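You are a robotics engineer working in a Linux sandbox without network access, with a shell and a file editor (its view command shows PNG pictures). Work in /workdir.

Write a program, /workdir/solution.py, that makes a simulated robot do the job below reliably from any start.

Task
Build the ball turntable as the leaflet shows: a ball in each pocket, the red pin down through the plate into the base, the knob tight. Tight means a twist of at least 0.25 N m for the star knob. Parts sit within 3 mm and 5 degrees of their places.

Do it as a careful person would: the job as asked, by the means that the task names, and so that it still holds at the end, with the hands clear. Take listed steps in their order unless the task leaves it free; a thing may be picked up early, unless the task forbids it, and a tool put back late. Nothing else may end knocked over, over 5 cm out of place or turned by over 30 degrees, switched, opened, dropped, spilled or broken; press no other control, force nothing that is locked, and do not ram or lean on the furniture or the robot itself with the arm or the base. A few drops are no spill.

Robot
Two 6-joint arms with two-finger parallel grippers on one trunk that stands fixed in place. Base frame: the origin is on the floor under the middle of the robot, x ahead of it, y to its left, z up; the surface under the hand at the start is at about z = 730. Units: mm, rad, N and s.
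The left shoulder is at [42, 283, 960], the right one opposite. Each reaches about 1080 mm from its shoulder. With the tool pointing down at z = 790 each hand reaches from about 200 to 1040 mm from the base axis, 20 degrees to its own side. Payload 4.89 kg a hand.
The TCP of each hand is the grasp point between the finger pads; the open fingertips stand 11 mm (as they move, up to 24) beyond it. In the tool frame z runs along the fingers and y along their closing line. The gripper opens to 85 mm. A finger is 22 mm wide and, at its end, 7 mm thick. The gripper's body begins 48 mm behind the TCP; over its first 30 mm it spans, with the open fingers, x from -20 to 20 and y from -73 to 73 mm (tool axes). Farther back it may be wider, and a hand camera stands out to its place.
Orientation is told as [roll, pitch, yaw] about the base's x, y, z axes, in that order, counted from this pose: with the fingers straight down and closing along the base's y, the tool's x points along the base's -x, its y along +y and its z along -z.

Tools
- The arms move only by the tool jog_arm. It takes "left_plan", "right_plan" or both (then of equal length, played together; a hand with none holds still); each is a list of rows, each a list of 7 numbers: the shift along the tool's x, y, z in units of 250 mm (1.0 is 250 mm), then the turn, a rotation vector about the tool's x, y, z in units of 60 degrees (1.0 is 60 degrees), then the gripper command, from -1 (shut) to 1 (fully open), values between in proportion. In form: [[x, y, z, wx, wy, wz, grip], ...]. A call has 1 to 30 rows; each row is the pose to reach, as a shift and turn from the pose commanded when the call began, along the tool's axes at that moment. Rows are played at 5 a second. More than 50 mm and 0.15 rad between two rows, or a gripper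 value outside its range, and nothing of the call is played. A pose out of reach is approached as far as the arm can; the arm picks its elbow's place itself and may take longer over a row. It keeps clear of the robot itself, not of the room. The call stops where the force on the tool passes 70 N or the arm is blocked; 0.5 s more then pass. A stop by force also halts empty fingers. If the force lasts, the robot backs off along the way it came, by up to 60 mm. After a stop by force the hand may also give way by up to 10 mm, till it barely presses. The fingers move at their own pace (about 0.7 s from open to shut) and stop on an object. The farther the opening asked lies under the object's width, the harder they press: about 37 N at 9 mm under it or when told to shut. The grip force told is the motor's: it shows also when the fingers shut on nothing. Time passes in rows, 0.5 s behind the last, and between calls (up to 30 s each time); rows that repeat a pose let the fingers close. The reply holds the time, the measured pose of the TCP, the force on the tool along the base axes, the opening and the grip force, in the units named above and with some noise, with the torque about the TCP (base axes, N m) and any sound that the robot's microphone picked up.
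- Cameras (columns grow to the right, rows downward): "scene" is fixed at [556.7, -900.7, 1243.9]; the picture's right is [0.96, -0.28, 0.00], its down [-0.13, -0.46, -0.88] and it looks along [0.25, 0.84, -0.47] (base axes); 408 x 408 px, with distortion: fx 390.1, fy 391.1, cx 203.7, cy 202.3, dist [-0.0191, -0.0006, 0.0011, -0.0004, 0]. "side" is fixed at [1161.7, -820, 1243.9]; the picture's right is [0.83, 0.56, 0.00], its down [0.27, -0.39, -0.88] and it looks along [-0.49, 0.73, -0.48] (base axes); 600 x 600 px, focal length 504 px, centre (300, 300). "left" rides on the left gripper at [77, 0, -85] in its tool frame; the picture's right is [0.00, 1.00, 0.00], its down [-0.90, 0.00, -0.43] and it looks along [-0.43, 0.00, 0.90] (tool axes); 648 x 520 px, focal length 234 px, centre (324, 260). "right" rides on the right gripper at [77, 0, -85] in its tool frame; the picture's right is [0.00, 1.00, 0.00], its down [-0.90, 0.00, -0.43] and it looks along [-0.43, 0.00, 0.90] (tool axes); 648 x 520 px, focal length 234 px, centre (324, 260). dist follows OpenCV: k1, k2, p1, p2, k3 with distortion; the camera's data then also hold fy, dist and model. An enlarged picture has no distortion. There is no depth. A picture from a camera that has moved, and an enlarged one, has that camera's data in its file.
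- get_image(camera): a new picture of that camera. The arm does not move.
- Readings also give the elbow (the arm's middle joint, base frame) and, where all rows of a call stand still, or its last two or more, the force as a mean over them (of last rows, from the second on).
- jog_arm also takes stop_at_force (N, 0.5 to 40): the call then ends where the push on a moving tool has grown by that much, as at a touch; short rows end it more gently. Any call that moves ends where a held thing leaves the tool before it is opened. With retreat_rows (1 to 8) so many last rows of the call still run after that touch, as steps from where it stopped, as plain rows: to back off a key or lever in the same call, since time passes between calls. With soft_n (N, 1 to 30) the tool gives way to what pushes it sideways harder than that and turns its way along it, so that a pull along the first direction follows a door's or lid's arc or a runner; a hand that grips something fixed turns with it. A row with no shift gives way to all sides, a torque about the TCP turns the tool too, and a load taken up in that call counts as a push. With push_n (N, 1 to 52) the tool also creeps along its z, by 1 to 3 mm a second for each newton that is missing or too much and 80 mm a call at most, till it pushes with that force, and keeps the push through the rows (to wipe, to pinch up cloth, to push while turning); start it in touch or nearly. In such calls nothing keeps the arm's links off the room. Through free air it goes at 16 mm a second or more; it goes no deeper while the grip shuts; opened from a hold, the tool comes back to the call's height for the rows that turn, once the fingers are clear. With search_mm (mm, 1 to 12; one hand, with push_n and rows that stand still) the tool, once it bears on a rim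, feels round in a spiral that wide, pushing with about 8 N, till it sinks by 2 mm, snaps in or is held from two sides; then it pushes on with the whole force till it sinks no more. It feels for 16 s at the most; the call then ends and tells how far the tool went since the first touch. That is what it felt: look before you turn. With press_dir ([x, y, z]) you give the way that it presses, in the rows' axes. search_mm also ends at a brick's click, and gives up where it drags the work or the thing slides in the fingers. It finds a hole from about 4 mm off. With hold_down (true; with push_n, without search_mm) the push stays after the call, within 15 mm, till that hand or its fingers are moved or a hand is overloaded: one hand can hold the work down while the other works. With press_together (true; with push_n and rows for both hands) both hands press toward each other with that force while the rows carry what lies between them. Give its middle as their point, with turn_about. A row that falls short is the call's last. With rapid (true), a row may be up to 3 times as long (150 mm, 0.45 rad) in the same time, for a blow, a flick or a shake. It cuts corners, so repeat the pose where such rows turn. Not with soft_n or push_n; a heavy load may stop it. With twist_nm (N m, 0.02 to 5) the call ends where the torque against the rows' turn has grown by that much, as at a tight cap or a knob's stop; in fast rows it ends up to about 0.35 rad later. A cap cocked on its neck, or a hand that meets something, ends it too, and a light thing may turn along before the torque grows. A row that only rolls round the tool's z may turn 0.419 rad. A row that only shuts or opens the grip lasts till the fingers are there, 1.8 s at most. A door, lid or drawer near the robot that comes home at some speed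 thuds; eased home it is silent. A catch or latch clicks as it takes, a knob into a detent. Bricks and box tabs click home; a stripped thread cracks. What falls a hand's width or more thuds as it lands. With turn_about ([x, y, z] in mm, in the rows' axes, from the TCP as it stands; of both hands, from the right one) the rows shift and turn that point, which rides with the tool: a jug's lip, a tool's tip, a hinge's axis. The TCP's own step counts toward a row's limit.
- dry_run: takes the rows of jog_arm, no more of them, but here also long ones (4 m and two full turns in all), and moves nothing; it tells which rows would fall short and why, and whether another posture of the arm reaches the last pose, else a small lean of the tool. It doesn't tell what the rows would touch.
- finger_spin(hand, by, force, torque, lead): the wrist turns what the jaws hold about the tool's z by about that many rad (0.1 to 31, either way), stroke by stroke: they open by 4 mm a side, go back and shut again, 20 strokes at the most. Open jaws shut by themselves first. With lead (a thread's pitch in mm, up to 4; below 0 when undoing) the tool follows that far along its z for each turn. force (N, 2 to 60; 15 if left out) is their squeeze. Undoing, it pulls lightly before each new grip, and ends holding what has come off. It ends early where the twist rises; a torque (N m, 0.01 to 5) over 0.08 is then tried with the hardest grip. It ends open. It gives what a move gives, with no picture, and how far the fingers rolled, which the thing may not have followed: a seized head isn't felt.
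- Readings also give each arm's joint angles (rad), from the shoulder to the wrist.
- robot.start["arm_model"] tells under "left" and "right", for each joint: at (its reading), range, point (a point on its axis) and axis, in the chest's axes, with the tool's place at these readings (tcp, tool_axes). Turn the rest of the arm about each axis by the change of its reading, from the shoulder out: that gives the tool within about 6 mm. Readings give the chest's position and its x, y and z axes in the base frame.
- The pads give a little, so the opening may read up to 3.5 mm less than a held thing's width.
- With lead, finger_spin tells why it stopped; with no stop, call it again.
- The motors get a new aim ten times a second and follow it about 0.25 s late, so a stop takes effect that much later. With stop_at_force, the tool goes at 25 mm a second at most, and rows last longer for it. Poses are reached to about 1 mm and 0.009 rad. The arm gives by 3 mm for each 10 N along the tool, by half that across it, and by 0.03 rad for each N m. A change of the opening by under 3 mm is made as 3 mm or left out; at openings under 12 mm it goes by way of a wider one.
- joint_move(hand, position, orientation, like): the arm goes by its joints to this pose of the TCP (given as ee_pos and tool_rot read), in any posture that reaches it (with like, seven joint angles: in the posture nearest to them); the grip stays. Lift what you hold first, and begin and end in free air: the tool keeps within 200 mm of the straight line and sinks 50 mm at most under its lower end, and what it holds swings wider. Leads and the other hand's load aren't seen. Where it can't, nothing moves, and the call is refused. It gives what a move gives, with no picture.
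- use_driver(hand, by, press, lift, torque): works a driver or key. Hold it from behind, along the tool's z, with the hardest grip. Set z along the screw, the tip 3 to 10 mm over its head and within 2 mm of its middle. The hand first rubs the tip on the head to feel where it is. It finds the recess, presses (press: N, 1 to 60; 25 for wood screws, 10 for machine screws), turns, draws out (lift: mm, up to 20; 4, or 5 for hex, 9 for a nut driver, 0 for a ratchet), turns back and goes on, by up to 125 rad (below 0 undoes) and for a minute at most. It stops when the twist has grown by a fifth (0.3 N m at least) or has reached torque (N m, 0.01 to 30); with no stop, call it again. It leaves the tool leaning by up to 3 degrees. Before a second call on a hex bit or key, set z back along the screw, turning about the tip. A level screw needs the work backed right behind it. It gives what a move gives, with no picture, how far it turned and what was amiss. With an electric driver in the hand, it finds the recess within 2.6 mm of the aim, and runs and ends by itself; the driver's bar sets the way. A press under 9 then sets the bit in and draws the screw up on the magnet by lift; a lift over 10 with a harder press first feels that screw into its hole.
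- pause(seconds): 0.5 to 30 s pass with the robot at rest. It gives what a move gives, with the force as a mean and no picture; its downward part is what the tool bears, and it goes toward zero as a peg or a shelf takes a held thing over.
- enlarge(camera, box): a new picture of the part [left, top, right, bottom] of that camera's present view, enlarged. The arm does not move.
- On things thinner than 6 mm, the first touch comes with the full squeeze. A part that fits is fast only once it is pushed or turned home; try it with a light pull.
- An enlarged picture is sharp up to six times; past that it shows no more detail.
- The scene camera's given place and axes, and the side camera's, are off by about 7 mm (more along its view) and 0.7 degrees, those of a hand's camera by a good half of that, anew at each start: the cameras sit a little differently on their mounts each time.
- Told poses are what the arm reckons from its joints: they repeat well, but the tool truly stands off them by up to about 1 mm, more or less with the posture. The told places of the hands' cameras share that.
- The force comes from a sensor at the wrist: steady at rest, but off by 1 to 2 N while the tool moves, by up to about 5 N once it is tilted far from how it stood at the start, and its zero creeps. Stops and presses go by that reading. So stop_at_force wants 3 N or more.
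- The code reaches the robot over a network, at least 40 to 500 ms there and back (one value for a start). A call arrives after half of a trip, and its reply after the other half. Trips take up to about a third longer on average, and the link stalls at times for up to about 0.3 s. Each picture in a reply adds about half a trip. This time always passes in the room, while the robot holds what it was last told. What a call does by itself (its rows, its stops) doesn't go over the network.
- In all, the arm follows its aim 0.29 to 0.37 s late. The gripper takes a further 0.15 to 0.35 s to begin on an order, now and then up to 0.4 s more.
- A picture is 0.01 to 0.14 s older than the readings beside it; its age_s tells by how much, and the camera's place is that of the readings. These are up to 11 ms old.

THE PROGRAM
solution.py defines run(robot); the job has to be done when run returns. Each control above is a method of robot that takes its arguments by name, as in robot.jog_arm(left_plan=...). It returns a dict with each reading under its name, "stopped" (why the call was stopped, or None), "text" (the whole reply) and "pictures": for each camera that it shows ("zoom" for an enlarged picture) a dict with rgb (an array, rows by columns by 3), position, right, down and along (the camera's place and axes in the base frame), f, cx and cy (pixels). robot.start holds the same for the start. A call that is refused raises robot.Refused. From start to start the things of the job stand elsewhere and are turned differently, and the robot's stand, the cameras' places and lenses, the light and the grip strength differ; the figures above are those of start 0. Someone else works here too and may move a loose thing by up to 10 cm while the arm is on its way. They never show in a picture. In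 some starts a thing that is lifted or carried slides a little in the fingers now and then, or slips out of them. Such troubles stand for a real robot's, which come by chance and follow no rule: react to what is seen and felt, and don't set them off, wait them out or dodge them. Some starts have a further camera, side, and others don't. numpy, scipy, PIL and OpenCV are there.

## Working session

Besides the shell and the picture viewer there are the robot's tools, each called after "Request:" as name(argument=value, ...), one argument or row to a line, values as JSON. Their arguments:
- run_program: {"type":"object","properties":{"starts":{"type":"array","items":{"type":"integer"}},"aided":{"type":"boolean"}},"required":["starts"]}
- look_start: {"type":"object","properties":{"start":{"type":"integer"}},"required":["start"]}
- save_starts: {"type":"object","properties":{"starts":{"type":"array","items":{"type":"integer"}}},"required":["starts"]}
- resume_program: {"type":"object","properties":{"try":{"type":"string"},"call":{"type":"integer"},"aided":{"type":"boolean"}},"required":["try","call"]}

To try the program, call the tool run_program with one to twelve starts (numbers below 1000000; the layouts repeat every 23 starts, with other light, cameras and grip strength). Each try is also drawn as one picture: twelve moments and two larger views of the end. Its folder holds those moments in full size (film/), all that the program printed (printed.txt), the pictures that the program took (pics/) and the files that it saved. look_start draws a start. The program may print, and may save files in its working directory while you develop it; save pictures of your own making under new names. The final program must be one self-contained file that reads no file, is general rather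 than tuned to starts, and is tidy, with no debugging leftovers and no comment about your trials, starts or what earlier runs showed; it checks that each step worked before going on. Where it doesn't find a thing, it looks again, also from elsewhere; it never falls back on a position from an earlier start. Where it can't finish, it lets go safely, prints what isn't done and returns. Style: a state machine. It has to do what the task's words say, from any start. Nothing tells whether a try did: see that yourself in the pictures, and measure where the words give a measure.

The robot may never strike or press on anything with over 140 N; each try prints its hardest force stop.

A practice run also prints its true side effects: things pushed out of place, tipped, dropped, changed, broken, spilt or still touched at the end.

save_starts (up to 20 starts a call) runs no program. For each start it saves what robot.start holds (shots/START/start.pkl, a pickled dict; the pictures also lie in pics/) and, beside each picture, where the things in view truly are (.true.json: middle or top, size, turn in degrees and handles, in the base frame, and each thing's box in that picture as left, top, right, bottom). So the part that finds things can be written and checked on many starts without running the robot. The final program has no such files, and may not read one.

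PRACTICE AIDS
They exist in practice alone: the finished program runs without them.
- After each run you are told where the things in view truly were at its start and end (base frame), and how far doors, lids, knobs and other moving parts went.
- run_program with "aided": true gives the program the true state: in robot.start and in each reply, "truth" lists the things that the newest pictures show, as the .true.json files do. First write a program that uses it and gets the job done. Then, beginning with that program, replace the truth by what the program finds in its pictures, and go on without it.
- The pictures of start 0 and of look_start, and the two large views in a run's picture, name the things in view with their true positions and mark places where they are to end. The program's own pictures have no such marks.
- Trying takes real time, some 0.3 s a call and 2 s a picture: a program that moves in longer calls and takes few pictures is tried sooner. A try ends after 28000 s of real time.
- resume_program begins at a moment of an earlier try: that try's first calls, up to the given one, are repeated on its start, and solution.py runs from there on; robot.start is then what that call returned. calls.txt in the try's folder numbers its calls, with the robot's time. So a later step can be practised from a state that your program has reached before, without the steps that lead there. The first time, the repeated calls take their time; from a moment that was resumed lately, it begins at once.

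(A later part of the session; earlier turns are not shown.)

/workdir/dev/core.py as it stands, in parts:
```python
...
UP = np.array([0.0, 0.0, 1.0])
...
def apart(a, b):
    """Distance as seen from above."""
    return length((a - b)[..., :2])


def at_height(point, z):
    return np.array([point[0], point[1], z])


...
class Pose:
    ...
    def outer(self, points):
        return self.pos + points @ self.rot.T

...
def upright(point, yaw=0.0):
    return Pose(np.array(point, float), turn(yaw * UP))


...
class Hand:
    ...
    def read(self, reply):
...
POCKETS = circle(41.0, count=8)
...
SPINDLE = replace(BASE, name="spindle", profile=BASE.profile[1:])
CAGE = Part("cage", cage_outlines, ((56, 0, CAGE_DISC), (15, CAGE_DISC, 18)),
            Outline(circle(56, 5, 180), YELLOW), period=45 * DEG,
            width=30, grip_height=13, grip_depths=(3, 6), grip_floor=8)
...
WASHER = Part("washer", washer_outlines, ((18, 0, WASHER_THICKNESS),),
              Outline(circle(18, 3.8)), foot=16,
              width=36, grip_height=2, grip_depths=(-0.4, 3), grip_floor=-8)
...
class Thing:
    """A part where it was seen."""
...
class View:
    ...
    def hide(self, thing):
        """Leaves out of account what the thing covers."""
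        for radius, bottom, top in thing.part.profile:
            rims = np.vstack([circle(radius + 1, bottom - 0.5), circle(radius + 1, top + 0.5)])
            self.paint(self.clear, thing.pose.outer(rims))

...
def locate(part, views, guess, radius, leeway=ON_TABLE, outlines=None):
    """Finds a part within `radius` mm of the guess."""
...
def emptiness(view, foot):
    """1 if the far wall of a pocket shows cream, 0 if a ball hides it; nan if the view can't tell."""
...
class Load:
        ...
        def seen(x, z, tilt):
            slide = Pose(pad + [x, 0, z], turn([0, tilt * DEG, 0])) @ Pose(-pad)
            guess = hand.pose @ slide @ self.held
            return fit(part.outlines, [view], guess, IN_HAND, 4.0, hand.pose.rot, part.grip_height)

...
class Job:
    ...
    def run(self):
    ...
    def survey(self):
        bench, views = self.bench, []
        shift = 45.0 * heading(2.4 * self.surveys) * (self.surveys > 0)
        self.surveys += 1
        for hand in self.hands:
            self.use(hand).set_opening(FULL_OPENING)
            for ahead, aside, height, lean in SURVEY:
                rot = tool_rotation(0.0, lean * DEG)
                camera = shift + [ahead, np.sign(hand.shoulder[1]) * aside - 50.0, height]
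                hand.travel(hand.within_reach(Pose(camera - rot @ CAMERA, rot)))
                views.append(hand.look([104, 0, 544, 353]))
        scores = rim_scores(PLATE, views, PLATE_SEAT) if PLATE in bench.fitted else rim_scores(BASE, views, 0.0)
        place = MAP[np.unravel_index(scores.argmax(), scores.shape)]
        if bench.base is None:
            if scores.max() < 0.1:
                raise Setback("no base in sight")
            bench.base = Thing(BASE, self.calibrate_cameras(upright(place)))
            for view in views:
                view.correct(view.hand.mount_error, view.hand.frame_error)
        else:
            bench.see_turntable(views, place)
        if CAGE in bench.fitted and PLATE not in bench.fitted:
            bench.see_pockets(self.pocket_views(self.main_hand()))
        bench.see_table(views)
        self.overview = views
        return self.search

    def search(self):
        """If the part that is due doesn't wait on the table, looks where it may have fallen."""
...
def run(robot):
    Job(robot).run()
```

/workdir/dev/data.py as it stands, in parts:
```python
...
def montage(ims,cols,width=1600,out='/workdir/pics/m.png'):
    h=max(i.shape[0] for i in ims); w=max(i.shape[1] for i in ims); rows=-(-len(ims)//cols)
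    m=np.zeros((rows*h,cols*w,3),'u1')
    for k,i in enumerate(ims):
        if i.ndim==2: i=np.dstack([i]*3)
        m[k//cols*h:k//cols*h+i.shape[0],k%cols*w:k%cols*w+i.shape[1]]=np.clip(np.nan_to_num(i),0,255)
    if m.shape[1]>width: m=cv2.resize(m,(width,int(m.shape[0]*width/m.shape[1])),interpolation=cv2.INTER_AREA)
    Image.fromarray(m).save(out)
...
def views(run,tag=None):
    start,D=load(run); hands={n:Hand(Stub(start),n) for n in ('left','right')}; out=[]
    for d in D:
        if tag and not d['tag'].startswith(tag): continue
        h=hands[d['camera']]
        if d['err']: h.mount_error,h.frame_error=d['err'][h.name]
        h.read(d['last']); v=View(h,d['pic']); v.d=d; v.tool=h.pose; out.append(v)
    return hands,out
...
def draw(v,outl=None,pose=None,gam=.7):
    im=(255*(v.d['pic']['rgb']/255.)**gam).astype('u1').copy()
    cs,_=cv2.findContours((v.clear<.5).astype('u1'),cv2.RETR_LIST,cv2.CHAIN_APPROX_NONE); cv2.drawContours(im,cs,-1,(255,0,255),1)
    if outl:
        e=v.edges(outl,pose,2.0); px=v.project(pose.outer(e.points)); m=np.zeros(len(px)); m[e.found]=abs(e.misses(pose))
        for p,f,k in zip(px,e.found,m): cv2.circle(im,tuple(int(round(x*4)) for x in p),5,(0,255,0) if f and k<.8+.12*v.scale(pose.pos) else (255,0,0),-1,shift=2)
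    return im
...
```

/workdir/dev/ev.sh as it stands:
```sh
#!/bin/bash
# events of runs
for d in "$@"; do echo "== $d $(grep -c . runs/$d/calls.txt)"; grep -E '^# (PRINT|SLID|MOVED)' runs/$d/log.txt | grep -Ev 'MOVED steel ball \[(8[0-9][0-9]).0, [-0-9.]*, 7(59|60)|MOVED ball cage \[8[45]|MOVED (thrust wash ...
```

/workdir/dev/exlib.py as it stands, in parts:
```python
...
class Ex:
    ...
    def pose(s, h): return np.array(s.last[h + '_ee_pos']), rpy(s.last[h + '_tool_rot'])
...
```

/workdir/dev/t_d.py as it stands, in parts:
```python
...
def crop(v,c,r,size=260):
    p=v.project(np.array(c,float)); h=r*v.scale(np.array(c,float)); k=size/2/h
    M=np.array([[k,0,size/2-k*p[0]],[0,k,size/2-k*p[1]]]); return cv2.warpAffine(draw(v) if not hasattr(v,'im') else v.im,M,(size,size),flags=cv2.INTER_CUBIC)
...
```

Request:
run_program(
  starts=[92,93,94,95,96,97,98,99,100,101,102,103],
  aided=true,
)

```text
start 92: the program ran to its end; ended at 1097 s after 385 calls; force stops 0; side effects: none; picture: runs/016_start92/film.png
truly, at the start (base frame, mm): ball cage middle [707.0, 87.0, 739.0], turned 8.0 degrees; steel ball middle [599.0, -295.0, 740.0], turned -1.0 degrees; steel ball middle [706.0, -27.0, 740.0], turned 142.0 degrees; steel ball middle [781.0, -413.0, 740.0], turned -150.0 degrees; steel ball middle [632.0, -116.0, 740.0], turned 65.0 degrees; steel ball middle [660.0, -158.0, 740.0], turned -80.0 degrees; steel ball middle [763.0, -458.0, 740.0], turned 72.0 degrees; steel ball middle [929.0, -398.0, 740.0], turned -89.0 degrees; steel ball middle [845.0, -378.0, 740.0], turned -158.0 degrees; turntable plate middle [879.0, 107.0, 742.0], turned 79.0 degrees; thrust washer middle [978.0, -214.0, 748.0], turned 19.0 degrees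; index pin middle [947.0, -331.0, 759.0], turned 84.0 degrees; star knob middle [997.0, -59.0, 743.0], turned -117.0 degrees; ball holder middle [770.0, -268.0, 735.0], turned -90.0 degrees; turntable base middle [850.0, -92.0, 768.0], turned -90.0 degrees
truly, at the end (base frame, mm): ball cage middle [850.0, -93.0, 759.0], turned -84.0 degrees; steel ball middle [809.0, -98.0, 759.0], turned -28.0 degrees; steel ball middle [882.0, -118.0, 759.0], turned 55.0 degrees; steel ball middle [892.0, -89.0, 759.0], turned -175.0 degrees; steel ball middle [846.0, -51.0, 759.0], turned -13.0 degrees; steel ball middle [825.0, -126.0, 759.0], turned -176.0 degrees; steel ball middle [855.0, -134.0, 759.0], turned 25.0 degrees; steel ball middle [818.0, -67.0, 759.0], turned 140.0 degrees; steel ball middle [877.0, -61.0, 759.0], turned -148.0 degrees; turntable plate middle [850.0, -93.0, 781.0], turned -91.0 degrees; thrust washer middle [850.0, -93.0, 795.0], turned 72.0 degrees; index pin middle [785.0, -93.0, 769.0], turned 102.0 degrees; star knob middle [850.0, -92.0, 810.0], turned 129.0 degrees; ball holder middle [770.0, -268.0, 735.0], turned -90.0 degrees

start 93: the program ran to its end; ended at 899 s after 373 calls; force stops 0; side effects: none; picture: runs/016_start93/film.png
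truly, at the start (base frame, mm): ball cage middle [661.0, 116.0, 739.0], turned 24.0 degrees; steel ball middle [744.0, -374.0, 740.0], turned 76.0 degrees; steel ball middle [622.0, -262.0, 740.0], turned -10.0 degrees; steel ball middle [734.0, -70.0, 740.0], turned -67.0 degrees; steel ball middle [918.0, -404.0, 740.0], turned -156.0 degrees; steel ball middle [991.0, -89.0, 740.0], turned 154.0 degrees; steel ball middle [696.0, -372.0, 740.0], turned 85.0 degrees; steel ball middle [837.0, -389.0, 740.0], turned 37.0 degrees; steel ball middle [855.0, -434.0, 740.0], turned -118.0 degrees; turntable plate middle [903.0, 109.0, 742.0], turned -12.0 degrees; thrust washer middle [958.0, -209.0, 748.0], turned -2.0 degrees; index pin middle [742.0, -423.0, 759.0], turned 15.0 degrees; star knob middle [666.0, -24.0, 743.0], turned -80.0 degrees; ball holder middle [771.0, -261.0, 735.0], turned -93.0 degrees
truly, at the end (base frame, mm): ball cage middle [850.0, -92.0, 759.0], turned -27.0 degrees; steel ball middle [811.0, -105.0, 759.0], turned -32.0 degrees; steel ball middle [869.0, -57.0, 759.0], turned 105.0 degrees; steel ball middle [887.0, -111.0, 759.0], turned 48.0 degrees; steel ball middle [863.0, -131.0, 759.0], turned 62.0 degrees; steel ball middle [814.0, -73.0, 759.0], turned 180.0 degrees; steel ball middle [831.0, -130.0, 759.0], turned 22.0 degrees; steel ball middle [838.0, -53.0, 759.0], turned -109.0 degrees; steel ball middle [889.0, -80.0, 759.0], turned 145.0 degrees; turntable plate middle [850.0, -93.0, 781.0], turned -90.0 degrees; thrust washer middle [850.0, -93.0, 795.0], turned -47.0 degrees; index pin middle [785.0, -92.0, 769.0], turned 44.0 degrees; star knob middle [850.0, -93.0, 810.0], turned -174.0 degrees; ball holder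 middle [771.0, -261.0, 735.0], turned -93.0 degrees

start 94: the program ran to its end; ended at 918 s after 317 calls; force stops 0; side effects: none; picture: runs/016_start94/film.png
truly, at the start (base frame, mm): ball cage middle [682.0, 279.0, 739.0], turned 71.0 degrees; steel ball middle [995.0, -235.0, 740.0], turned 37.0 degrees; steel ball middle [704.0, 61.0, 740.0], turned 174.0 degrees; steel ball middle [636.0, 126.0, 740.0], turned -114.0 degrees; steel ball middle [741.0, 20.0, 740.0], turned -127.0 degrees; steel ball middle [1012.0, -36.0, 740.0], turned 123.0 degrees; steel ball middle [793.0, -277.0, 740.0], turned -41.0 degrees; steel ball middle [1002.0, 4.0, 740.0], turned 113.0 degrees; steel ball middle [1009.0, -161.0, 740.0], turned -33.0 degrees; turntable plate middle [919.0, 241.0, 742.0], turned -102.0 degrees; thrust washer middle [920.0, -102.0, 748.0], turned -5.0 degrees; index pin middle [703.0, -210.0, 759.0], turned 39.0 degrees; star knob middle [669.0, -11.0, 743.0], turned -59.0 degrees; ball holder middle [770.0, -117.0, 735.0], turned -90.0 degrees; pin block middle [918.0, -132.0, 745.0], turned -95.0 degrees
truly, at the end (base frame, mm): ball cage middle [850.0, 58.0, 759.0], turned 63.0 degrees; steel ball middle [837.0, 97.0, 759.0], turned 106.0 degrees; steel ball middle [868.0, 95.0, 759.0], turned -145.0 degrees; steel ball middle [813.0, 76.0, 759.0], turned -95.0 degrees; steel ball middle [863.0, 19.0, 759.0], turned -128.0 degrees; steel ball middle [886.0, 40.0, 759.0], turned 131.0 degrees; steel ball middle [889.0, 70.0, 759.0], turned 2.0 degrees; steel ball middle [831.0, 20.0, 759.0], turned 129.0 degrees; steel ball middle [811.0, 45.0, 759.0], turned 39.0 degrees; turntable plate middle [850.0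, 57.0, 781.0], turned -90.0 degrees; thrust washer middle [850.0, 57.0, 795.0], turned -30.0 degrees; index pin middle [786.0, 58.0, 769.0], turned 63.0 degrees; star knob middle [850.0, 58.0, 810.0], turned -144.0 degrees

start 95: the program ran to its end; ended at 863 s after 307 calls; force stops 0; side effects: none; picture: runs/016_start95/film.png
truly, at the start (base frame, mm): ball cage middle [651.0, 128.0, 739.0], turned -169.0 degrees; steel ball middle [672.0, -113.0, 740.0], turned 62.0 degrees; steel ball middle [758.0, -324.0, 740.0], turned -127.0 degrees; steel ball middle [648.0, -26.0, 740.0], turned 53.0 degrees; steel ball middle [624.0, -108.0, 740.0], turned -46.0 degrees; steel ball middle [936.0, -336.0, 740.0], turned -55.0 degrees; steel ball middle [972.0, -20.0, 740.0], turned -45.0 degrees; steel ball middle [638.0, -202.0, 740.0], turned 23.0 degrees; steel ball middle [853.0, -399.0, 740.0], turned -17.0 degrees; turntable plate middle [853.0, 141.0, 742.0], turned -175.0 degrees; thrust washer middle [907.0, -191.0, 748.0], turned 5.0 degrees; index pin middle [969.0, -124.0, 759.0], turned 62.0 degrees; star knob middle [716.0, -51.0, 743.0], turned 126.0 degrees; ball holder middle [770.0, -218.0, 735.0], turned -90.0 degrees; turntable base middle [850.0, -42.0, 768.0], turned -90.0 degrees; pin block middle [910.0, -221.0, 745.0], turned -85.0 degrees
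truly, at the end (base frame, mm): ball cage middle [850.0, -42.0, 759.0], turned -138.0 degrees; steel ball middle [890.0, -44.0, 759.0], turned -100.0 degrees; steel ball middle [881.0, -14.0, 759.0], turned 145.0 degrees; steel ball middle [820.0, -70.0, 759.0], turned -19.0 degrees; steel ball middle [822.0, -12.0, 759.0], turned -133.0 degrees; steel ball middle [848.0, -83.0, 759.0], turned -157.0 degrees; steel ball middle [809.0, -40.0, 759.0], turned -13.0 degrees; steel ball middle [877.0, -72.0, 759.0], turned 164.0 degrees; steel ball middle [852.0, -1.0, 759.0], turned 114.0 degrees; turntable plate middle [850.0, -43.0, 781.0], turned -90.0 degrees; thrust washer middle [850.0, -43.0, 795.0], turned 74.0 degrees; index pin middle [785.0, -43.0, 769.0], turned 69.0 degrees; star knob middle [850.0, -42.0, 810.0], turned 49.0 degrees; ball holder middle [770.0, -218.0, 735.0], turned -90.0 degrees

start 96: the program ran to its end; ended at 824 s after 307 calls; force stops 0; side effects: none; picture: runs/016_start96/film.png
truly, at the start (base frame, mm): ball cage middle [663.0, 51.0, 739.0], turned 65.0 degrees; steel ball middle [657.0, -91.0, 740.0], turned 60.0 degrees; steel ball middle [829.0, -378.0, 740.0], turned -4.0 degrees; steel ball middle [976.0, -169.0, 740.0], turned 20.0 degrees; steel ball middle [974.0, -309.0, 740.0], turned 174.0 degrees; steel ball middle [745.0, -125.0, 740.0], turned -92.0 degrees; steel ball middle [706.0, -385.0, 740.0], turned -143.0 degrees; steel ball middle [665.0, -131.0, 740.0], turned -9.0 degrees; steel ball middle [1014.0, -370.0, 740.0], turned 114.0 degrees; turntable plate middle [863.0, 106.0, 742.0], turned 110.0 degrees; thrust washer middle [922.0, -268.0, 748.0], turned -9.0 degrees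; index pin middle [988.0, -59.0, 759.0], turned 143.0 degrees; star knob middle [899.0, -410.0, 743.0], turned 139.0 degrees; ball holder middle [770.0, -268.0, 735.0], turned -90.0 degrees; pin block middle [918.0, -297.0, 745.0], turned -99.0 degrees; turntable base middle [850.0, -92.0, 768.0], turned -90.0 degrees
truly, at the end (base frame, mm): ball cage middle [850.0, -92.0, 759.0], turned 135.0 degrees; steel ball middle [850.0, -51.0, 759.0], turned 101.0 degrees; steel ball middle [878.0, -63.0, 759.0], turned 77.0 degrees; steel ball middle [809.0, -92.0, 759.0], turned 153.0 degrees; steel ball middle [880.0, -120.0, 759.0], turned -128.0 degrees; steel ball middle [850.0, -133.0, 759.0], turned -15.0 degrees; steel ball middle [821.0, -62.0, 759.0], turned -29.0 degrees; steel ball middle [890.0, -91.0, 759.0], turned 105.0 degrees; steel ball middle [821.0, -121.0, 759.0], turned 124.0 degrees; turntable plate middle [850.0, -93.0, 781.0], turned -89.0 degrees; thrust washer middle [850.0, -93.0, 795.0], turned -35.0 degrees; index pin middle [785.0, -93.0, 770.0], turned 120.0 degrees; star knob middle [850.0, -92.0, 810.0], turned 67.0 degrees; ball holder middle [770.0, -268.0, 735.0], turned -90.0 degrees

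start 97: the program ran to its end; ended at 975 s after 343 calls; force stops 0; side effects: none; picture: runs/016_start97/film.png
truly, at the start (base frame, mm): ball cage middle [663.0, 19.0, 739.0], turned 112.0 degrees; steel ball middle [828.0, -419.0, 740.0], turned -171.0 degrees; steel ball middle [689.0, -413.0, 740.0], turned 33.0 degrees; steel ball middle [684.0, -102.0, 740.0], turned 123.0 degrees; steel ball middle [682.0, -152.0, 740.0], turned -154.0 degrees; steel ball middle [701.0, -352.0, 740.0], turned 55.0 degrees; steel ball middle [797.0, -367.0, 740.0], turned -150.0 degrees; steel ball middle [995.0, -342.0, 740.0], turned -76.0 degrees; steel ball middle [630.0, -358.0, 740.0], turned -130.0 degrees; turntable plate middle [895.0, 98.0, 742.0], turned -65.0 degrees; thrust washer middle [918.0, -223.0, 748.0], turned 8.0 degrees; index pin middle [964.0, -143.0, 759.0], turned 166.0 degrees; star knob middle [596.0, -249.0, 743.0], turned 53.0 degrees; ball holder middle [770.0, -268.0, 735.0], turned -90.0 degrees; turntable base middle [850.0, -92.0, 768.0], turned -90.0 degrees; pin block middle [922.0, -253.0, 745.0], turned -82.0 degrees
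truly, at the end (base frame, mm): ball cage middle [850.0, -93.0, 759.0], turned 91.0 degrees; steel ball middle [878.0, -63.0, 759.0], turned -141.0 degrees; steel ball middle [880.0, -121.0, 759.0], turned 35.0 degrees; steel ball middle [892.0, -91.0, 759.0], turned 118.0 degrees; steel ball middle [810.0, -94.0, 759.0], turned -153.0 degrees; steel ball middle [852.0, -133.0, 759.0], turned 3.0 degrees; steel ball middle [820.0, -65.0, 759.0], turned 132.0 degrees; steel ball middle [849.0, -51.0, 759.0], turned -28.0 degrees; steel ball middle [822.0, -122.0, 759.0], turned -29.0 degrees; turntable plate middle [850.0, -93.0, 781.0], turned -91.0 degrees; thrust washer middle [850.0, -93.0, 795.0], turned 63.0 degrees; index pin middle [785.0, -92.0, 769.0], turned 170.0 degrees; star knob middle [850.0, -93.0, 810.0], turned -24.0 degrees; ball holder middle [770.0, -268.0, 735.0], turned -90.0 degrees

start 98: the program ran to its end; ended at 871 s after 334 calls; force stops 0; side effects: none; picture: runs/016_start98/film.png
truly, at the start (base frame, mm): ball cage middle [714.0, 151.0, 739.0], turned -177.0 degrees; steel ball middle [980.0, -154.0, 740.0], turned -20.0 degrees; steel ball middle [732.0, 42.0, 740.0], turned 119.0 degrees; steel ball middle [629.0, -199.0, 740.0], turned 30.0 degrees; steel ball middle [976.0, -35.0, 740.0], turned -176.0 degrees; steel ball middle [904.0, -351.0, 740.0], turned -151.0 degrees; steel ball middle [928.0, -149.0, 740.0], turned -107.0 degrees; steel ball middle [1002.0, -361.0, 740.0], turned 155.0 degrees; steel ball middle [1041.0, -253.0, 740.0], turned -149.0 degrees; turntable plate middle [900.0, 167.0, 742.0], turned 19.0 degrees; thrust washer middle [910.0, -220.0, 748.0], turned 8.0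 degrees; index pin middle [778.0, -325.0, 759.0], turned 103.0 degrees; star knob middle [644.0, 24.0, 743.0], turned -16.0 degrees; ball holder middle [770.0, -218.0, 735.0], turned -90.0 degrees; pin block middle [914.0, -249.0, 745.0], turned -82.0 degrees; turntable base middle [850.0, -42.0, 768.0], turned -90.0 degrees
truly, at the end (base frame, mm): ball cage middle [850.0, -42.0, 759.0], turned 121.0 degrees; steel ball middle [886.0, -21.0, 759.0], turned 106.0 degrees; steel ball middle [829.0, -6.0, 759.0], turned 172.0 degrees; steel ball middle [870.0, -77.0, 759.0], turned -107.0 degrees; steel ball middle [840.0, -81.0, 759.0], turned 39.0 degrees; steel ball middle [860.0, -3.0, 759.0], turned -106.0 degrees; steel ball middle [815.0, -63.0, 759.0], turned -172.0 degrees; steel ball middle [890.0, -52.0, 759.0], turned -152.0 degrees; steel ball middle [810.0, -32.0, 759.0], turned -148.0 degrees; turntable plate middle [850.0, -42.0, 781.0], turned -88.0 degrees; thrust washer middle [850.0, -42.0, 795.0], turned 85.0 degrees; index pin middle [785.0, -43.0, 770.0], turned 118.0 degrees; star knob middle [850.0, -42.0, 810.0], turned -111.0 degrees; ball holder middle [770.0, -218.0, 735.0], turned -90.0 degrees

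start 99: the program ran to its end; ended at 865 s after 307 calls; force stops 0; side effects: none; picture: runs/016_start99/film.png
truly, at the start (base frame, mm): ball cage middle [680.0, 213.0, 739.0], turned 83.0 degrees; steel ball middle [986.0, 93.0, 740.0], turned 121.0 degrees; steel ball middle [915.0, -86.0, 740.0], turned 31.0 degrees; steel ball middle [628.0, 7.0, 740.0], turned -137.0 degrees; steel ball middle [644.0, -47.0, 740.0], turned 65.0 degrees; steel ball middle [987.0, -161.0, 740.0], turned -46.0 degrees; steel ball middle [911.0, -134.0, 740.0], turned 3.0 degrees; steel ball middle [835.0, -209.0, 740.0], turned -43.0 degrees; steel ball middle [979.0, -225.0, 740.0], turned 173.0 degrees; turntable plate middle [905.0, 255.0, 742.0], turned -74.0 degrees; thrust washer middle [964.0, -18.0, 748.0], turned 0.0 degrees; index pin middle [709.0, -2.0, 759.0], turned -41.0 degrees; star knob middle [689.0, 94.0, 743.0], turned -68.0 degrees; ball holder middle [770.0, -117.0, 735.0], turned -90.0 degrees
truly, at the end (base frame, mm): ball cage middle [850.0, 57.0, 759.0], turned 75.0 degrees; steel ball middle [886.0, 78.0, 759.0], turned 119.0 degrees; steel ball middle [839.0, 18.0, 759.0], turned -43.0 degrees; steel ball middle [830.0, 93.0, 759.0], turned -119.0 degrees; steel ball middle [814.0, 37.0, 759.0], turned 73.0 degrees; steel ball middle [810.0, 69.0, 759.0], turned -10.0 degrees; steel ball middle [869.0, 21.0, 759.0], turned -46.0 degrees; steel ball middle [861.0, 97.0, 759.0], turned 3.0 degrees; steel ball middle [889.0, 47.0, 759.0], turned -156.0 degrees; turntable plate middle [851.0, 57.0, 781.0], turned -89.0 degrees; thrust washer middle [850.0, 57.0, 795.0], turned -42.0 degrees; index pin middle [786.0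, 57.0, 769.0], turned -45.0 degrees; star knob middle [850.0, 57.0, 810.0], turned -143.0 degrees

start 100: the program ran to its end; ended at 851 s after 297 calls; force stops 0; side effects: none; picture: runs/016_start100/film.png
truly, at the start (base frame, mm): ball cage middle [697.0, 151.0, 739.0], turned 88.0 degrees; steel ball middle [857.0, -262.0, 740.0], turned 140.0 degrees; steel ball middle [667.0, -257.0, 740.0], turned 63.0 degrees; steel ball middle [892.0, -204.0, 740.0], turned 59.0 degrees; steel ball middle [688.0, 34.0, 740.0], turned 53.0 degrees; steel ball middle [987.0, -135.0, 740.0], turned 107.0 degrees; steel ball middle [664.0, -13.0, 740.0], turned -86.0 degrees; steel ball middle [747.0, -23.0, 740.0], turned 17.0 degrees; steel ball middle [978.0, -56.0, 740.0], turned 2.0 degrees; turntable plate middle [880.0, 253.0, 742.0], turned -64.0 degrees; thrust washer middle [911.0, -88.0, 748.0], turned 14.0 degrees; index pin middle [896.0, -277.0, 759.0], turned 16.0 degrees; star knob middle [607.0, 12.0, 743.0], turned -118.0 degrees; ball holder middle [770.0, -117.0, 735.0], turned -90.0 degrees; turntable base middle [850.0, 58.0, 768.0], turned -90.0 degrees; pin block middle [918.0, -117.0, 745.0], turned -76.0 degrees
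truly, at the end (base frame, mm): ball cage middle [851.0, 58.0, 759.0], turned 80.0 degrees; steel ball middle [891.0, 51.0, 759.0], turned 153.0 degrees; steel ball middle [858.0, 98.0, 759.0], turned 155.0 degrees; steel ball middle [809.0, 64.0, 759.0], turned 115.0 degrees; steel ball middle [827.0, 91.0, 759.0], turned 58.0 degrees; steel ball middle [874.0, 24.0, 759.0], turned 73.0 degrees; steel ball middle [884.0, 81.0, 759.0], turned -68.0 degrees; steel ball middle [817.0, 34.0, 759.0], turned 40.0 degrees; steel ball middle [843.0, 18.0, 759.0], turned -65.0 degrees; turntable plate middle [851.0, 57.0, 781.0], turned -89.0 degrees; thrust washer middle [851.0, 57.0, 795.0], turned 105.0 degrees; index pin middle [785.0, 57.0, 770.0], turned 45.0 degrees; star knob middle [850.0, 57.0, 810.0], turned 157.0 degrees

start 101: the program ran to its end; ended at 825 s after 329 calls; force stops 0; side effects: none; picture: runs/016_start101/film.png
truly, at the start (base frame, mm): ball cage middle [674.0, 182.0, 739.0], turned 5.0 degrees; steel ball middle [727.0, 14.0, 740.0], turned -7.0 degrees; steel ball middle [748.0, -311.0, 740.0], turned 15.0 degrees; steel ball middle [659.0, -15.0, 740.0], turned 148.0 degrees; steel ball middle [636.0, -305.0, 740.0], turned -68.0 degrees; steel ball middle [623.0, -198.0, 740.0], turned 46.0 degrees; steel ball middle [911.0, -145.0, 740.0], turned 127.0 degrees; steel ball middle [836.0, -324.0, 740.0], turned 120.0 degrees; steel ball middle [811.0, -277.0, 740.0], turned -133.0 degrees; turntable plate middle [851.0, 146.0, 742.0], turned -16.0 degrees; thrust washer middle [933.0, -210.0, 748.0], turned -1.0 degrees; index pin middle [778.0, -353.0, 759.0], turned 88.0 degrees; star knob middle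 [711.0, 76.0, 743.0], turned 6.0 degrees; ball holder middle [770.0, -218.0, 735.0], turned -90.0 degrees
truly, at the end (base frame, mm): ball cage middle [850.0, -43.0, 759.0], turned -47.0 degrees; steel ball middle [822.0, -13.0, 759.0], turned -46.0 degrees; steel ball middle [851.0, -1.0, 759.0], turned 85.0 degrees; steel ball middle [821.0, -71.0, 759.0], turned -37.0 degrees; steel ball middle [810.0, -41.0, 759.0], turned 132.0 degrees; steel ball middle [880.0, -14.0, 759.0], turned 52.0 degrees; steel ball middle [849.0, -84.0, 759.0], turned 104.0 degrees; steel ball middle [891.0, -44.0, 759.0], turned -119.0 degrees; steel ball middle [878.0, -72.0, 759.0], turned -38.0 degrees; turntable plate middle [849.0, -42.0, 781.0], turned -90.0 degrees; thrust washer middle [850.0, -42.0, 795.0], turned -41.0 degrees; index pin middle [785.0, -42.0, 769.0], turned 117.0 degrees; star knob middle [850.0, -43.0, 810.0], turned -82.0 degrees; ball holder middle [770.0, -218.0, 735.0], turned -90.0 degrees

start 102: the program ran to its end; ended at 879 s after 346 calls; force stops 0; side effects: none; picture: runs/016_start102/film.png
truly, at the start (base frame, mm): ball cage middle [711.0, 165.0, 739.0], turned 16.0 degrees; steel ball middle [718.0, -133.0, 740.0], turned -11.0 degrees; steel ball middle [755.0, -432.0, 740.0], turned -109.0 degrees; steel ball middle [699.0, -365.0, 740.0], turned 162.0 degrees; steel ball middle [767.0, -376.0, 740.0], turned 157.0 degrees; steel ball middle [710.0, -32.0, 740.0], turned -176.0 degrees; steel ball middle [860.0, -367.0, 740.0], turned 10.0 degrees; steel ball middle [746.0, 21.0, 740.0], turned -133.0 degrees; steel ball middle [947.0, -380.0, 740.0], turned -169.0 degrees; turntable plate middle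 [904.0, 107.0, 742.0], turned 53.0 degrees; thrust washer middle [939.0, -229.0, 748.0], turned 23.0 degrees; index pin middle [694.0, -178.0, 759.0], turned -131.0 degrees; star knob middle [647.0, -75.0, 743.0], turned 128.0 degrees; ball holder middle [770.0, -268.0, 735.0], turned -90.0 degrees
truly, at the end (base frame, mm): ball cage middle [851.0, -93.0, 759.0], turned -69.0 degrees; steel ball middle [834.0, -130.0, 759.0], turned -121.0 degrees; steel ball middle [865.0, -130.0, 759.0], turned -12.0 degrees; steel ball middle [813.0, -108.0, 759.0], turned -135.0 degrees; steel ball middle [812.0, -75.0, 759.0], turned 10.0 degrees; steel ball middle [836.0, -54.0, 759.0], turned 107.0 degrees; steel ball middle [889.0, -78.0, 759.0], turned -170.0 degrees; steel ball middle [888.0, -109.0, 759.0], turned 151.0 degrees; steel ball middle [867.0, -55.0, 759.0], turned -137.0 degrees; turntable plate middle [850.0, -93.0, 781.0], turned -91.0 degrees; thrust washer middle [850.0, -93.0, 795.0], turned 79.0 degrees; index pin middle [785.0, -92.0, 769.0], turned -120.0 degrees; star knob middle [850.0, -93.0, 810.0], turned -76.0 degrees; ball holder middle [770.0, -268.0, 735.0], turned -90.0 degrees

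start 103: the program ran to its end; ended at 927 s after 330 calls; force stops 0; side effects: none; picture: runs/016_start103/film.png
truly, at the start (base frame, mm): ball cage middle [771.0, 269.0, 739.0], turned 16.0 degrees; steel ball middle [683.0, 94.0, 740.0], turned -179.0 degrees; steel ball middle [660.0, 159.0, 740.0], turned -160.0 degrees; steel ball middle [734.0, 49.0, 740.0], turned -179.0 degrees; steel ball middle [835.0, -300.0, 740.0], turned 141.0 degrees; steel ball middle [635.0, 11.0, 740.0], turned 74.0 degrees; steel ball middle [787.0, -210.0, 740.0], turned -159.0 degrees; steel ball middle [898.0, -124.0, 740.0], turned -91.0 degrees; steel ball middle [992.0, -116.0, 740.0], turned -86.0 degrees; turntable plate middle [937.0, 266.0, 742.0], turned -86.0 degrees; thrust washer middle [928.0, -81.0, 748.0], turned 0.0 degrees; index pin middle [754.0, -51.0, 759.0], turned 75.0 degrees; star knob middle [704.0, -245.0, 743.0], turned 60.0 degrees; ball holder middle [770.0, -117.0, 735.0], turned -90.0 degrees; pin block middle [928.0, -111.0, 745.0], turned -90.0 degrees; turntable base middle [850.0, 58.0, 768.0], turned -90.0 degrees
truly, at the end (base frame, mm): ball cage middle [849.0, 58.0, 759.0], turned 10.0 degrees; steel ball middle [872.0, 91.0, 759.0], turned -150.0 degrees; steel ball middle [816.0, 80.0, 759.0], turned -164.0 degrees; steel ball middle [857.0, 17.0, 759.0], turned 164.0 degrees; steel ball middle [889.0, 65.0, 759.0], turned -169.0 degrees; steel ball middle [826.0, 23.0, 759.0], turned 103.0 degrees; steel ball middle [841.0, 98.0, 759.0], turned -96.0 degrees; steel ball middle [808.0, 50.0, 759.0], turned -85.0 degrees; steel ball middle [883.0, 35.0, 759.0], turned -82.0 degrees; turntable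 plate middle [850.0, 57.0, 781.0], turned -90.0 degrees; thrust washer middle [849.0, 57.0, 795.0], turned -27.0 degrees; index pin middle [785.0, 57.0, 770.0], turned 66.0 degrees; star knob middle [849.0, 58.0, 810.0], turned 7.0 degrees
```

```bash
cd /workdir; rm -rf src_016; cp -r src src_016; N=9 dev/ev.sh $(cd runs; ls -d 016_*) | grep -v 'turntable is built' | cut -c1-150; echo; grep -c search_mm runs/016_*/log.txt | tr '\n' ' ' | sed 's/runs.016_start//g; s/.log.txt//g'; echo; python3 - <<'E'
import re,glob,collections
S=collections.defaultdict(list)
for f in glob.glob('/workdir/runs/016_*/log.txt'):
    for l in open(f):
        m=re.match(r'# seen (\w+) (\w+) .* sup ([\d.]+)',l)
        if m: S[m[1],m[2]].append(float(m[3]))
for k,v in sorted(S.items()): print(k,len(v),sorted(v)[:4])
E
grep -h '^# END' runs/016_*/log.txt | sed "s/.*('pin', \(\[[^]]*\]\), [-0-9.]*, \([0-9]*\)).*/\2/" | tr '\n' ' '
```

```text
== 016_start100 297
      1 SLID ball [ 0.5  0.6 18.4] -> [-1.4  1.1 18.4] [853.0, 98.0, 811.0] tilt 6
      1 SLID ball [-0.4  0.9 18.4] -> [-0.7  0.5 15.8] [891.0, 54.0, 834.0] tilt 10
== 016_start101 329
      1 MOVED turntable plate [784.0, 159.0, 742.0] -15.0 0 last [851. 146. 742.]
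      1 PRINT take: the plate is not where it was
== 016_start102 346
      1 PRINT take: no ball in sight
== 016_start103 330
== 016_start92 385
      1 SLID cage [ 0.1  0.5 23.5] -> [ 33.7  41.9 111.2] [728.0, 75.0, 739.0] tilt 0
      1 PRINT fit_disc: the right arm was stopped: stopped in row 8 (right hand): the held thing left the tool; the commanded pose is now the measured
      1 SLID ball [ 0.9  0.3 17.5] -> [ 1.1  0.  14.4] [874.0, -126.0, 836.0] tilt 0
      1 SLID ball [-0.1 -0.3 18.1] -> [ 0.6 -0.2 16.1] [826.0, -61.0, 834.0] tilt 0
      1 SLID ball [ 0.3  0.1 18.3] -> [-0.1  0.5 13.7] [855.0, -53.0, 837.0] tilt 10
      1 SLID plate [ 1.2  0.3 22.7] -> [ 1.8 -0.4 25.9] [851.0, -93.0, 781.0] tilt 0
      1 PRINT fit_disc: the plate stops 3 mm short of its place
== 016_start93 373
      1 SLID ball [-0.9  0.4 18.6] -> [-1.  -0.  15.4] [854.0, -133.0, 835.0] tilt 0
      2 PRINT fit_washer: the fingers don't hold the washer
== 016_start94 317
== 016_start95 307
== 016_start96 307
== 016_start97 343
      1 SLID ball [-1.2  0.4 18.5] -> [-1.1  0.8 16.7] [874.0, -58.0, 833.0] tilt 0
      1 PRINT take: the washer is not where it was
== 016_start98 334
      1 SLID ball [-0.1 -0.1 17.4] -> [ 0.1 -0.6 15.4] [828.0, -7.0, 835.0] tilt 5
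      1 PRINT straighten_pin: the fingers met something over the pin
== 016_start99 307

100:0 101:0 102:0 103:1 92:1 93:0 94:0 95:0 96:0 97:1 98:0 99:1 
('pick_up', 'ball') 192 [0.62, 0.67, 0.67, 0.68]
('pick_up', 'cage') 26 [0.78, 0.85, 0.86, 0.88]
('pick_up', 'knob') 28 [0.38, 0.65, 0.79, 0.81]
('pick_up', 'pin') 24 [0.86, 0.88, 0.9, 0.91]
('pick_up', 'plate') 26 [0.11, 0.61, 0.73, 0.76]
('pick_up', 'washer') 30 [0.26, 0.37, 0.49, 0.57]
('see_cage', 'cage') 206 [0.42, 0.46, 0.53, 0.53]
('see_seated', 'cage') 13 [0.06, 0.91, 0.91, 0.92]
('see_seated', 'knob') 12 [0.69, 0.72, 0.78, 0.78]
('see_seated', 'pin') 12 [0.66, 0.66, 0.67, 0.68]
('see_seated', 'plate') 13 [0.18, 0.83, 0.86, 0.86]
('see_seated', 'washer') 15 [0.18, 0.18, 0.27, 0.56]
('see_turntable', 'base') 130 [0.61, 0.64, 0.65, 0.65]
('straighten_pin', 'pin') 19 [0.36, 0.38, 0.42, 0.7]
1 0 0 1 0 0 0 0 2 0 1 1 
```

```bash
cd /workdir && cat > dev/lg.sh <<'E'
#!/bin/bash
# lg.sh RUN PATTERN BEFORE AFTER
grep -m${5:-1} -B${3:-8} -A${4:-3} -E "$2" runs/$1/log.txt | sed -E "s/ M \[[^]]*\]//; s/'(left|right)': //; s/stop_at_force/saf/; s/; the commanded.*//; s/ \[[0-9]+s\]//; s/array//; s/stopped in row/row/; s/the force on the tool changed by as much as was asked/TOUCH/" | cut -c1-${W:-170}
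E
chmod +x dev/lg.sh; dev/lg.sh 016_start93 "PRINT fit_washer" 14 2 2; echo; dev/lg.sh 016_start98 "PRINT straighten" 9 1;  grep 'seen straighten' runs/016_start98/log.txt | cut -c1-170
```

```text
255 587.7  {9} [786.4, -91.0, 868.7] [-0.002, 0.002, 0.759] F [0.2, -1.1, 0.7] w 26.9 0.0 
256 enlarge seated<leave_seated<fit_pin
# seen see_seated pin [785.3 -91.9 740.3] moved [ 0.6  0.1 -0.1] sup 0.67 tilt 0.6 truth- (([ 0.9, -0.9,  0.4]), 0, 43.0)
# STATE take 256
257 590.7  {6} [957.7, -211.1, 848.7] [-0.002, -0.087, 0.96] F [-0.3, -0.6, 0.4] w 53.8 0.1 
258 enlarge pick_up<take
# seen pick_up washer [ 956.9 -209.2  746. ] moved [-1.5  0.4  0. ] sup 0.75 tilt 0.0 truth- (([1.1, 0.2, 0. ]), 0, -2.0)
259 592.1  {3} [955.7, -210.5, 785.9] [-0.002, -0.087, 0.958] F [0.2, -1.1, 0.7] w 53.8 0.1 
260 enlarge pick_up<take
# seen pick_up washer [ 957.1 -209.4  746. ] moved [ 0.2 -0.1  0. ] sup 0.82 tilt 0.0 truth- (([0.9, 0.4, 0. ]), 0, -2.0)
261 594.5  {8, 'saf': 5.0} [956.3, -210.8, 766.5] [-0.002, -0.087, 0.958] F [-0.6, -0.9, 0.8] w 53.8 0.0 
262 596.6  {4} [956.2, -210.7, 766.6] [-0.002, -0.087, 0.958] F [-0.5, -1.1, 0.9] w 35.8 28.4 
263 597.9  {3} [956.3, -210.8, 774.5] [-0.002, -0.087, 0.958] F [-0.1, -1.3, 0.0] w 24.3 0.7 row 3 (right hand): the held thing left the tool
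# STATE fit_washer 263
# PRINT fit_washer: the fingers don't hold the washer
# STATE recover 263
264 599.5 pause {'seconds': 1.0} [956.3, -210.7, 774.5] [-0.002, -0.087, 0.958] F [-0.1, 0.2, 0.3] w 0.0 21.0 
--
# seen see_turntable base [850.1 -92.3 730. ] moved [ 0.1 -0.3  0. ] sup 0.65 tilt 0.0 truth- (([-0.1,  0.3,  0. ]), 0, -90.0)
# STATE search 290
# loose [('washer', [958, -209, 746], 0.54, np.float64(0.0)), ('knob', [666, -23, 730], 0.51, np.float64(0.0))]
# STATE take 290
291 641.1  {10} [957.9, -210.2, 848.7] [-0.002, -0.087, 0.958] F [-0.1, -0.8, 0.4] w 54.4 0.0 
292 enlarge pick_up<take
# seen pick_up washer [ 957.5 -209.1  746. ] moved [-1.2  0.6  0. ] sup 0.72 tilt 0.0 truth- (([0.5, 0.1, 0. ]), 0, -2.0)
293 642.5  {3} [956.7, -209.9, 786.4] [-0.001, -0.087, 0.956] F [-0.6, 0.1, 0.2] w 54.4 0.1 
294 enlarge pick_up<take
# seen pick_up washer [ 957.5 -209.2  746. ] moved [-0.1 -0.1  0. ] sup 0.81 tilt 0.0 truth- (([0.5, 0.2, 0. ]), 0, -2.0)
295 644.9  {8, 'saf': 5.0} [956.5, -209.6, 766.8] [-0.001, -0.087, 0.956] F [-0.7, -0.7, 1.0] w 54.4 0.1 
296 647.0  {4} [956.6, -209.6, 767.0] [-0.001, -0.087, 0.956] F [-0.8, -0.7, 1.1] w 35.8 29.0 
297 648.2  {2} [956.4, -210.2, 775.2] [-0.001, -0.087, 0.956] F [-0.4, -0.8, 0.1] w 0.0 21.5 row 2 (right hand): the held thing left the tool
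# STATE fit_washer 297
# PRINT fit_washer: the fingers don't hold the washer
# STATE recover 297
298 649.8 pause {'seconds': 1.0} [956.5, -210.2, 775.1] [-0.001, -0.087, 0.956] F [-0.5, -0.8, 0.1] w 0.0 22.0 

# STATE straighten_pin 290
291 795.1  {9} [783.1, -62.0, 849.4] [0.0, -0.576, 0.291] F [1.4, 0.8, 0.7] w 85.3 0.0 
292 enlarge turntable_views<straighten_pin
293 797.8  {6} [844.2, -44.0, 870.5] [0.002, 0.002, 0.292] F [0.4, 0.6, 0.2] w 85.3 0.1 
294 enlarge turntable_views<straighten_pin
# seen see_turntable base [849.1 -41.5 730. ] moved [-0.2  0.4  0. ] sup 0.76 tilt 0.0 truth- (([ 0.9, -0.5,  0. ]), 0, -90.0)
# seen straighten_pin pin [785.4 -49.6 741. ] moved [ 1.5 -7.9  0.6] sup 0.38 tilt 0.7 truth- (([0.7, 2.9, 0.7]), 10, 121.0)
295 800.6  {4} [784.2, -41.8, 858.6] [0.002, 0.0, 0.003] F [0.2, 0.7, 0.9] w 35.1 0.1 
296 803.7  {13, 'saf': 5.0} [784.2, -41.9, 817.5] [0.002, 0.0, 0.003] F [0.2, 0.9, 0.7] w 35.1 0.0 row 11 (right hand): TOUCH
# PRINT straighten_pin: the fingers met something over the pin
# STATE recover 296
# seen straighten_pin pin [785.4 -49.6 741. ] moved [ 1.5 -7.9  0.6] sup 0.38 tilt 0.7 truth- (array([0.7, 2.9, 0.7]), 10, 121.0)
# seen straighten_pin pin [785.  -48.3 741.3] moved [ 1.1 -6.6  0.9] sup 0.42 tilt 1.8 truth- (array([0.9, 3.2, 0.4]), 9, 121.0)
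# seen straighten_pin pin [784.2 -42.4 740.4] moved [ 0.5 -0.5 -0. ] sup 0.72 tilt 1.2 truth- (array([ 0.6, -0. ,  0.3]), 1, 118.0)
```

```bash
cd /workdir && python3 - <<'E'
import re,glob,numpy as np
for f in sorted(glob.glob('runs/01[236]_*/log.txt')):
    L=open(f).read().split('\n')
    for i,l in enumerate(L):
        if l.startswith('# seen pick_up washer') and 'stop_at_force' in L[i+1]:
            g=lambda s:re.search(r'\} \[(.*?)\] \[(.*?)\] F \[(.*?)\].* w ([\d.]+) ([\d.]+)',s).groups()
            a,b=g(L[i+2]),g(L[i+3]); rot=np.array(eval(a[1])); nxt=[x for x in L[i+4:i+8] if x[:1].isdigit()]
            held=[x for x in L[i:i+12] if x.startswith('# held')]
            print(f[5:-8].replace('_start',' '),'z',eval(a[0])[2],'lean %.0f'%np.degrees(np.hypot(*rot[:2])),'w',a[3],a[4],'->',b[3],b[4],'Fz',eval(b[2])[2],'LEFT' if 'left the tool' in L[i+3]+nxt[0] else '',held[0].split('array')[-1][:22] if held else '')
E
grep -h -A1 '^# STATE fit_ball' runs/016_start93/log.txt | grep -o ' w .*' | tr '\n' ' '; echo; dev/lg.sh 016_start97 "PRINT take" 5 0; grep '^# loose' runs/016_start102/log.txt | sed 's/np.float64//g' | cut -c1-600
```

```text
012 4 z 767.4 lean 0 w 35.3 26.5 -> 35.3 27.1 Fz 0.4 LEFT 
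013 47 z 767.2 lean 5 w 36.0 40.4 -> 36.0 39.5 Fz -0.1  ([ 0.2,  0.5, -0.1]), 
013 48 z 766.7 lean 5 w 35.9 31.8 -> 35.9 31.2 Fz 0.2  ([-0.2,  0.3, -0.9]), 
013 49 z 765.9 lean 0 w 35.5 33.9 -> 35.5 34.0 Fz -0.6  ([ 1.6,  1.2, -0. ]), 
013 50 z 767.2 lean 0 w 35.1 35.9 -> 35.1 35.9 Fz 0.0  ([ 0.2,  0.4, -0.5]), 
013 51 z 766.5 lean 0 w 36.0 36.6 -> 36.0 36.6 Fz -1.0  ([-0.4,  0.9,  0.7]), 
013 52 z 766.8 lean 0 w 36.1 38.0 -> 36.1 38.4 Fz -1.3  ([ 0.8,  0.1, -0.1]), 
013 53 z 764.9 lean 25 w 35.5 36.8 -> 35.5 36.1 Fz -1.3  ([ 0. ,  0.3, -0.3]), 
013 54 z 766.8 lean 5 w 36.0 26.0 -> 36.0 25.5 Fz 0.0  ([ 1.1, -0.1,  1. ]), 
013 55 z 768.2 lean 0 w 36.0 40.5 -> 36.0 40.3 Fz -1.3  ([ 0.2, -0.8, -0.1]), 
013 56 z 767.5 lean 0 w 36.0 31.5 -> 36.0 31.4 Fz 0.2  ([ 0.3, -0.5, -0.1]), 
013 57 z 766.4 lean 5 w 35.6 28.2 -> 35.6 29.0 Fz -0.2  ([ 0.8, -0.2, -0.2]), 
016 100 z 767.3 lean 5 w 36.0 21.9 -> 36.0 22.3 Fz -0.8  ([0. , 0.9, 0.2]), 0, 
016 101 z 768.2 lean 0 w 35.9 38.2 -> 35.9 38.1 Fz 0.9  ([ 0.2,  0.6, -0.2]), 
016 102 z 767.3 lean 0 w 35.3 20.5 -> 35.3 20.4 Fz -0.7  ([-1.2, -0.3, -0.2]), 
016 103 z 767.2 lean 5 w 35.5 35.0 -> 35.5 35.0 Fz -0.3  ([ 1.1,  0.3, -0. ]), 
016 92 z 767.8 lean 10 w 35.6 29.0 -> 35.6 28.9 Fz -1.2  ([-0.8,  0.2,  0.4]), 
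016 93 z 766.6 lean 5 w 35.8 28.4 -> 24.3 0.7 Fz 0.0 LEFT 
016 93 z 767.0 lean 5 w 35.8 29.0 -> 0.0 21.5 Fz 0.1 LEFT 
016 93 z 767.1 lean 5 w 35.8 28.8 -> 35.8 28.5 Fz -0.6  ([ 0.1,  0.2, -0.4]), 
016 94 z 767.6 lean 5 w 35.9 44.1 -> 35.9 44.4 Fz -1.1  ([0.5, 0.2, 0.4]), 0, 
016 95 z 766.4 lean 0 w 35.9 21.2 -> 35.9 20.8 Fz -1.8  ([0.4, 0.8, 0.4]), 1, 
016 96 z 767.5 lean 0 w 35.2 43.7 -> 35.2 43.7 Fz 0.3  ([-0.9,  0.5, -0.1]), 
016 97 z 766.9 lean 0 w 35.6 34.7 -> 35.6 34.3 Fz 0.1  ([ 0.6,  0.8, -0.3]), 
016 98 z 767.2 lean 0 w 35.9 33.6 -> 35.9 33.9 Fz 0.6  ([1.2, 0.6, 0.1]), 0, 
016 99 z 765.3 lean 25 w 35.6 45.2 -> 35.6 45.1 Fz -1.0  ([ 0.4, -0.3,  0.2]), 
 w 18.9 28.7   w 18.9 28.2   w 18.9 28.8   w 18.9 28.4   w 18.9 28.9   w 18.9 29.0   w 18.9 28.9   w 18.9 28.6  
248 enlarge pick_up<take
# seen pick_up washer [ 917.7 -224.7  746. ] moved [-0.6 -0.1  0. ] sup 0.37 tilt 0.0 truth- (([0.3, 1.7, 0. ]), 0, 8.0)
249 656.5  {3} [917.8, -224.7, 786.4] [-0.003, 0.003, -0.978] F [-0.6, 0.2, 0.7] w 54.4 0.0 
250 enlarge pick_up<take
# seen pick_up washer [ 917.7 -225.   746. ] moved [-0.  -0.3  0. ] sup 0.26 tilt 0.0 truth- (([0.3, 2. , 0. ]), 0, 8.0)
# PRINT take: the washer is not where it was
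# loose [('cage', [712, 164, 730], 0.71, (0.0)), ('plate', [905, 106, 730], 0.6, (0.0)), ('pin', [696, -178, 730], 0.8, (0.0)), ('washer', [941, -229, 746], 0.56, (0.0)), ('knob', [648, -75, 730], 0.72, (0.0)), ('ball', [700, -365, 730], 1.05, (0.0)), ('ball', [719, -133, 730], 1.02, (0.0)), ('ball', [757, -432, 730], 1.02, (0.0)), ('ball', [768, -376, 730], 0.87, (0.0)), ('ball', [861, -367, 730], 0.8, (0.0)), ('ball', [950, -381, 730], 0.78, (0.0)), ('ball', [747, 20, 730], 0.72, (0.0)), ('ball', [711, -32, 730], 0.69, (0.0))]
# loose [('plate', [905, 107, 730], 0.58, (0.0)), ('pin', [696, -178, 730], 0.83, (0.0)), ('washer', [941, -229, 746], 0.53, (0.0)), ('knob', [648, -75, 730], 0.79, (0.0))]
```

```bash
cd /workdir/dev && cat > t_n.py <<'E'
from t_d import *
from multiprocessing import Pool
import glob,os
def job(run):
    hands,V=views(run); out=[]; ims=[]
    for v in V:
        T=v.d['truth'] or []
        if v.d['tag'].startswith(('fit_ball','pocket_views')):
            cage=[t for t in T if t['name']=='ball cage']
            if not cage: continue
            c=np.array(cage[0]['centre']); seen=locate(CAGE,[v],upright([c[0],c[1],750]),3.0)
            v.hide(Thing(SPINDLE,upright([c[0],c[1],730])))
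            B=np.array([t['centre'] for t in T if 'steel' in t['name']])
            for p in seen.pose.outer(POCKETS):
                p=at_height(p,750); e=emptiness(v,p); full=len(B) and apart(B,p).min()<5
                if np.isfinite(e):
                    out.append((run[9:],v.d['n'],v.d['tag'][:6],int(full),e))
                    if (e>.38) if full else (e<.62): v.im=v.d['pic']['rgb']; im=crop(v,p+6*UP,20,160); cv2.putText(im,f'{run[9:]} {int(full)} {e:.2f}',(2,14),0,.45,(255,0,255),1); ims.append(im)
        if run.endswith('97') and v.d['tag'].startswith('pick_up') and v.d['n']>240:
            w=[t for t in T if 'washer' in t['name']]
            if w and apart(np.array(w[0]['centre']),v.tool.pos)<10:
                f=locate(WASHER,[v],upright(at_height(w[0]['centre'],746)),4.); v.im=draw(v,WASHER.outlines,f.pose,1); WI.append(crop(v,f.middle,28,400))
    return out,ims,list(WI)
WI=[]
R=Pool(2).map(job,sorted(os.path.basename(p) for p in glob.glob('../runs/016_*')),1)
O=sum((r[0] for r in R),[])
for full in (0,1):
    e=np.array([o[4] for o in O if o[3]==full]); print(full,len(e),np.quantile(e,[0,.01,.05,.5,.95,.99,1]))
ims=sum((r[1] for r in R),[])[:20]; montage(ims or [np.zeros((160,160,3))],10,out='/tmp/a.png'); W=max((r[2] for r in R),key=len)[:4]; montage(W,4,out='/tmp/b.png')
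montage([np.array(Image.open(f)) for f in('/tmp/b.png','/tmp/a.png')],1)
E
python3 t_n.py
```

```text
0 205 [-0.34  0.66  0.97  1.29  1.68  1.82  2.4 ]
1 467 [-0.8  -0.58 -0.46 -0.08  0.14  0.23  0.34]
```

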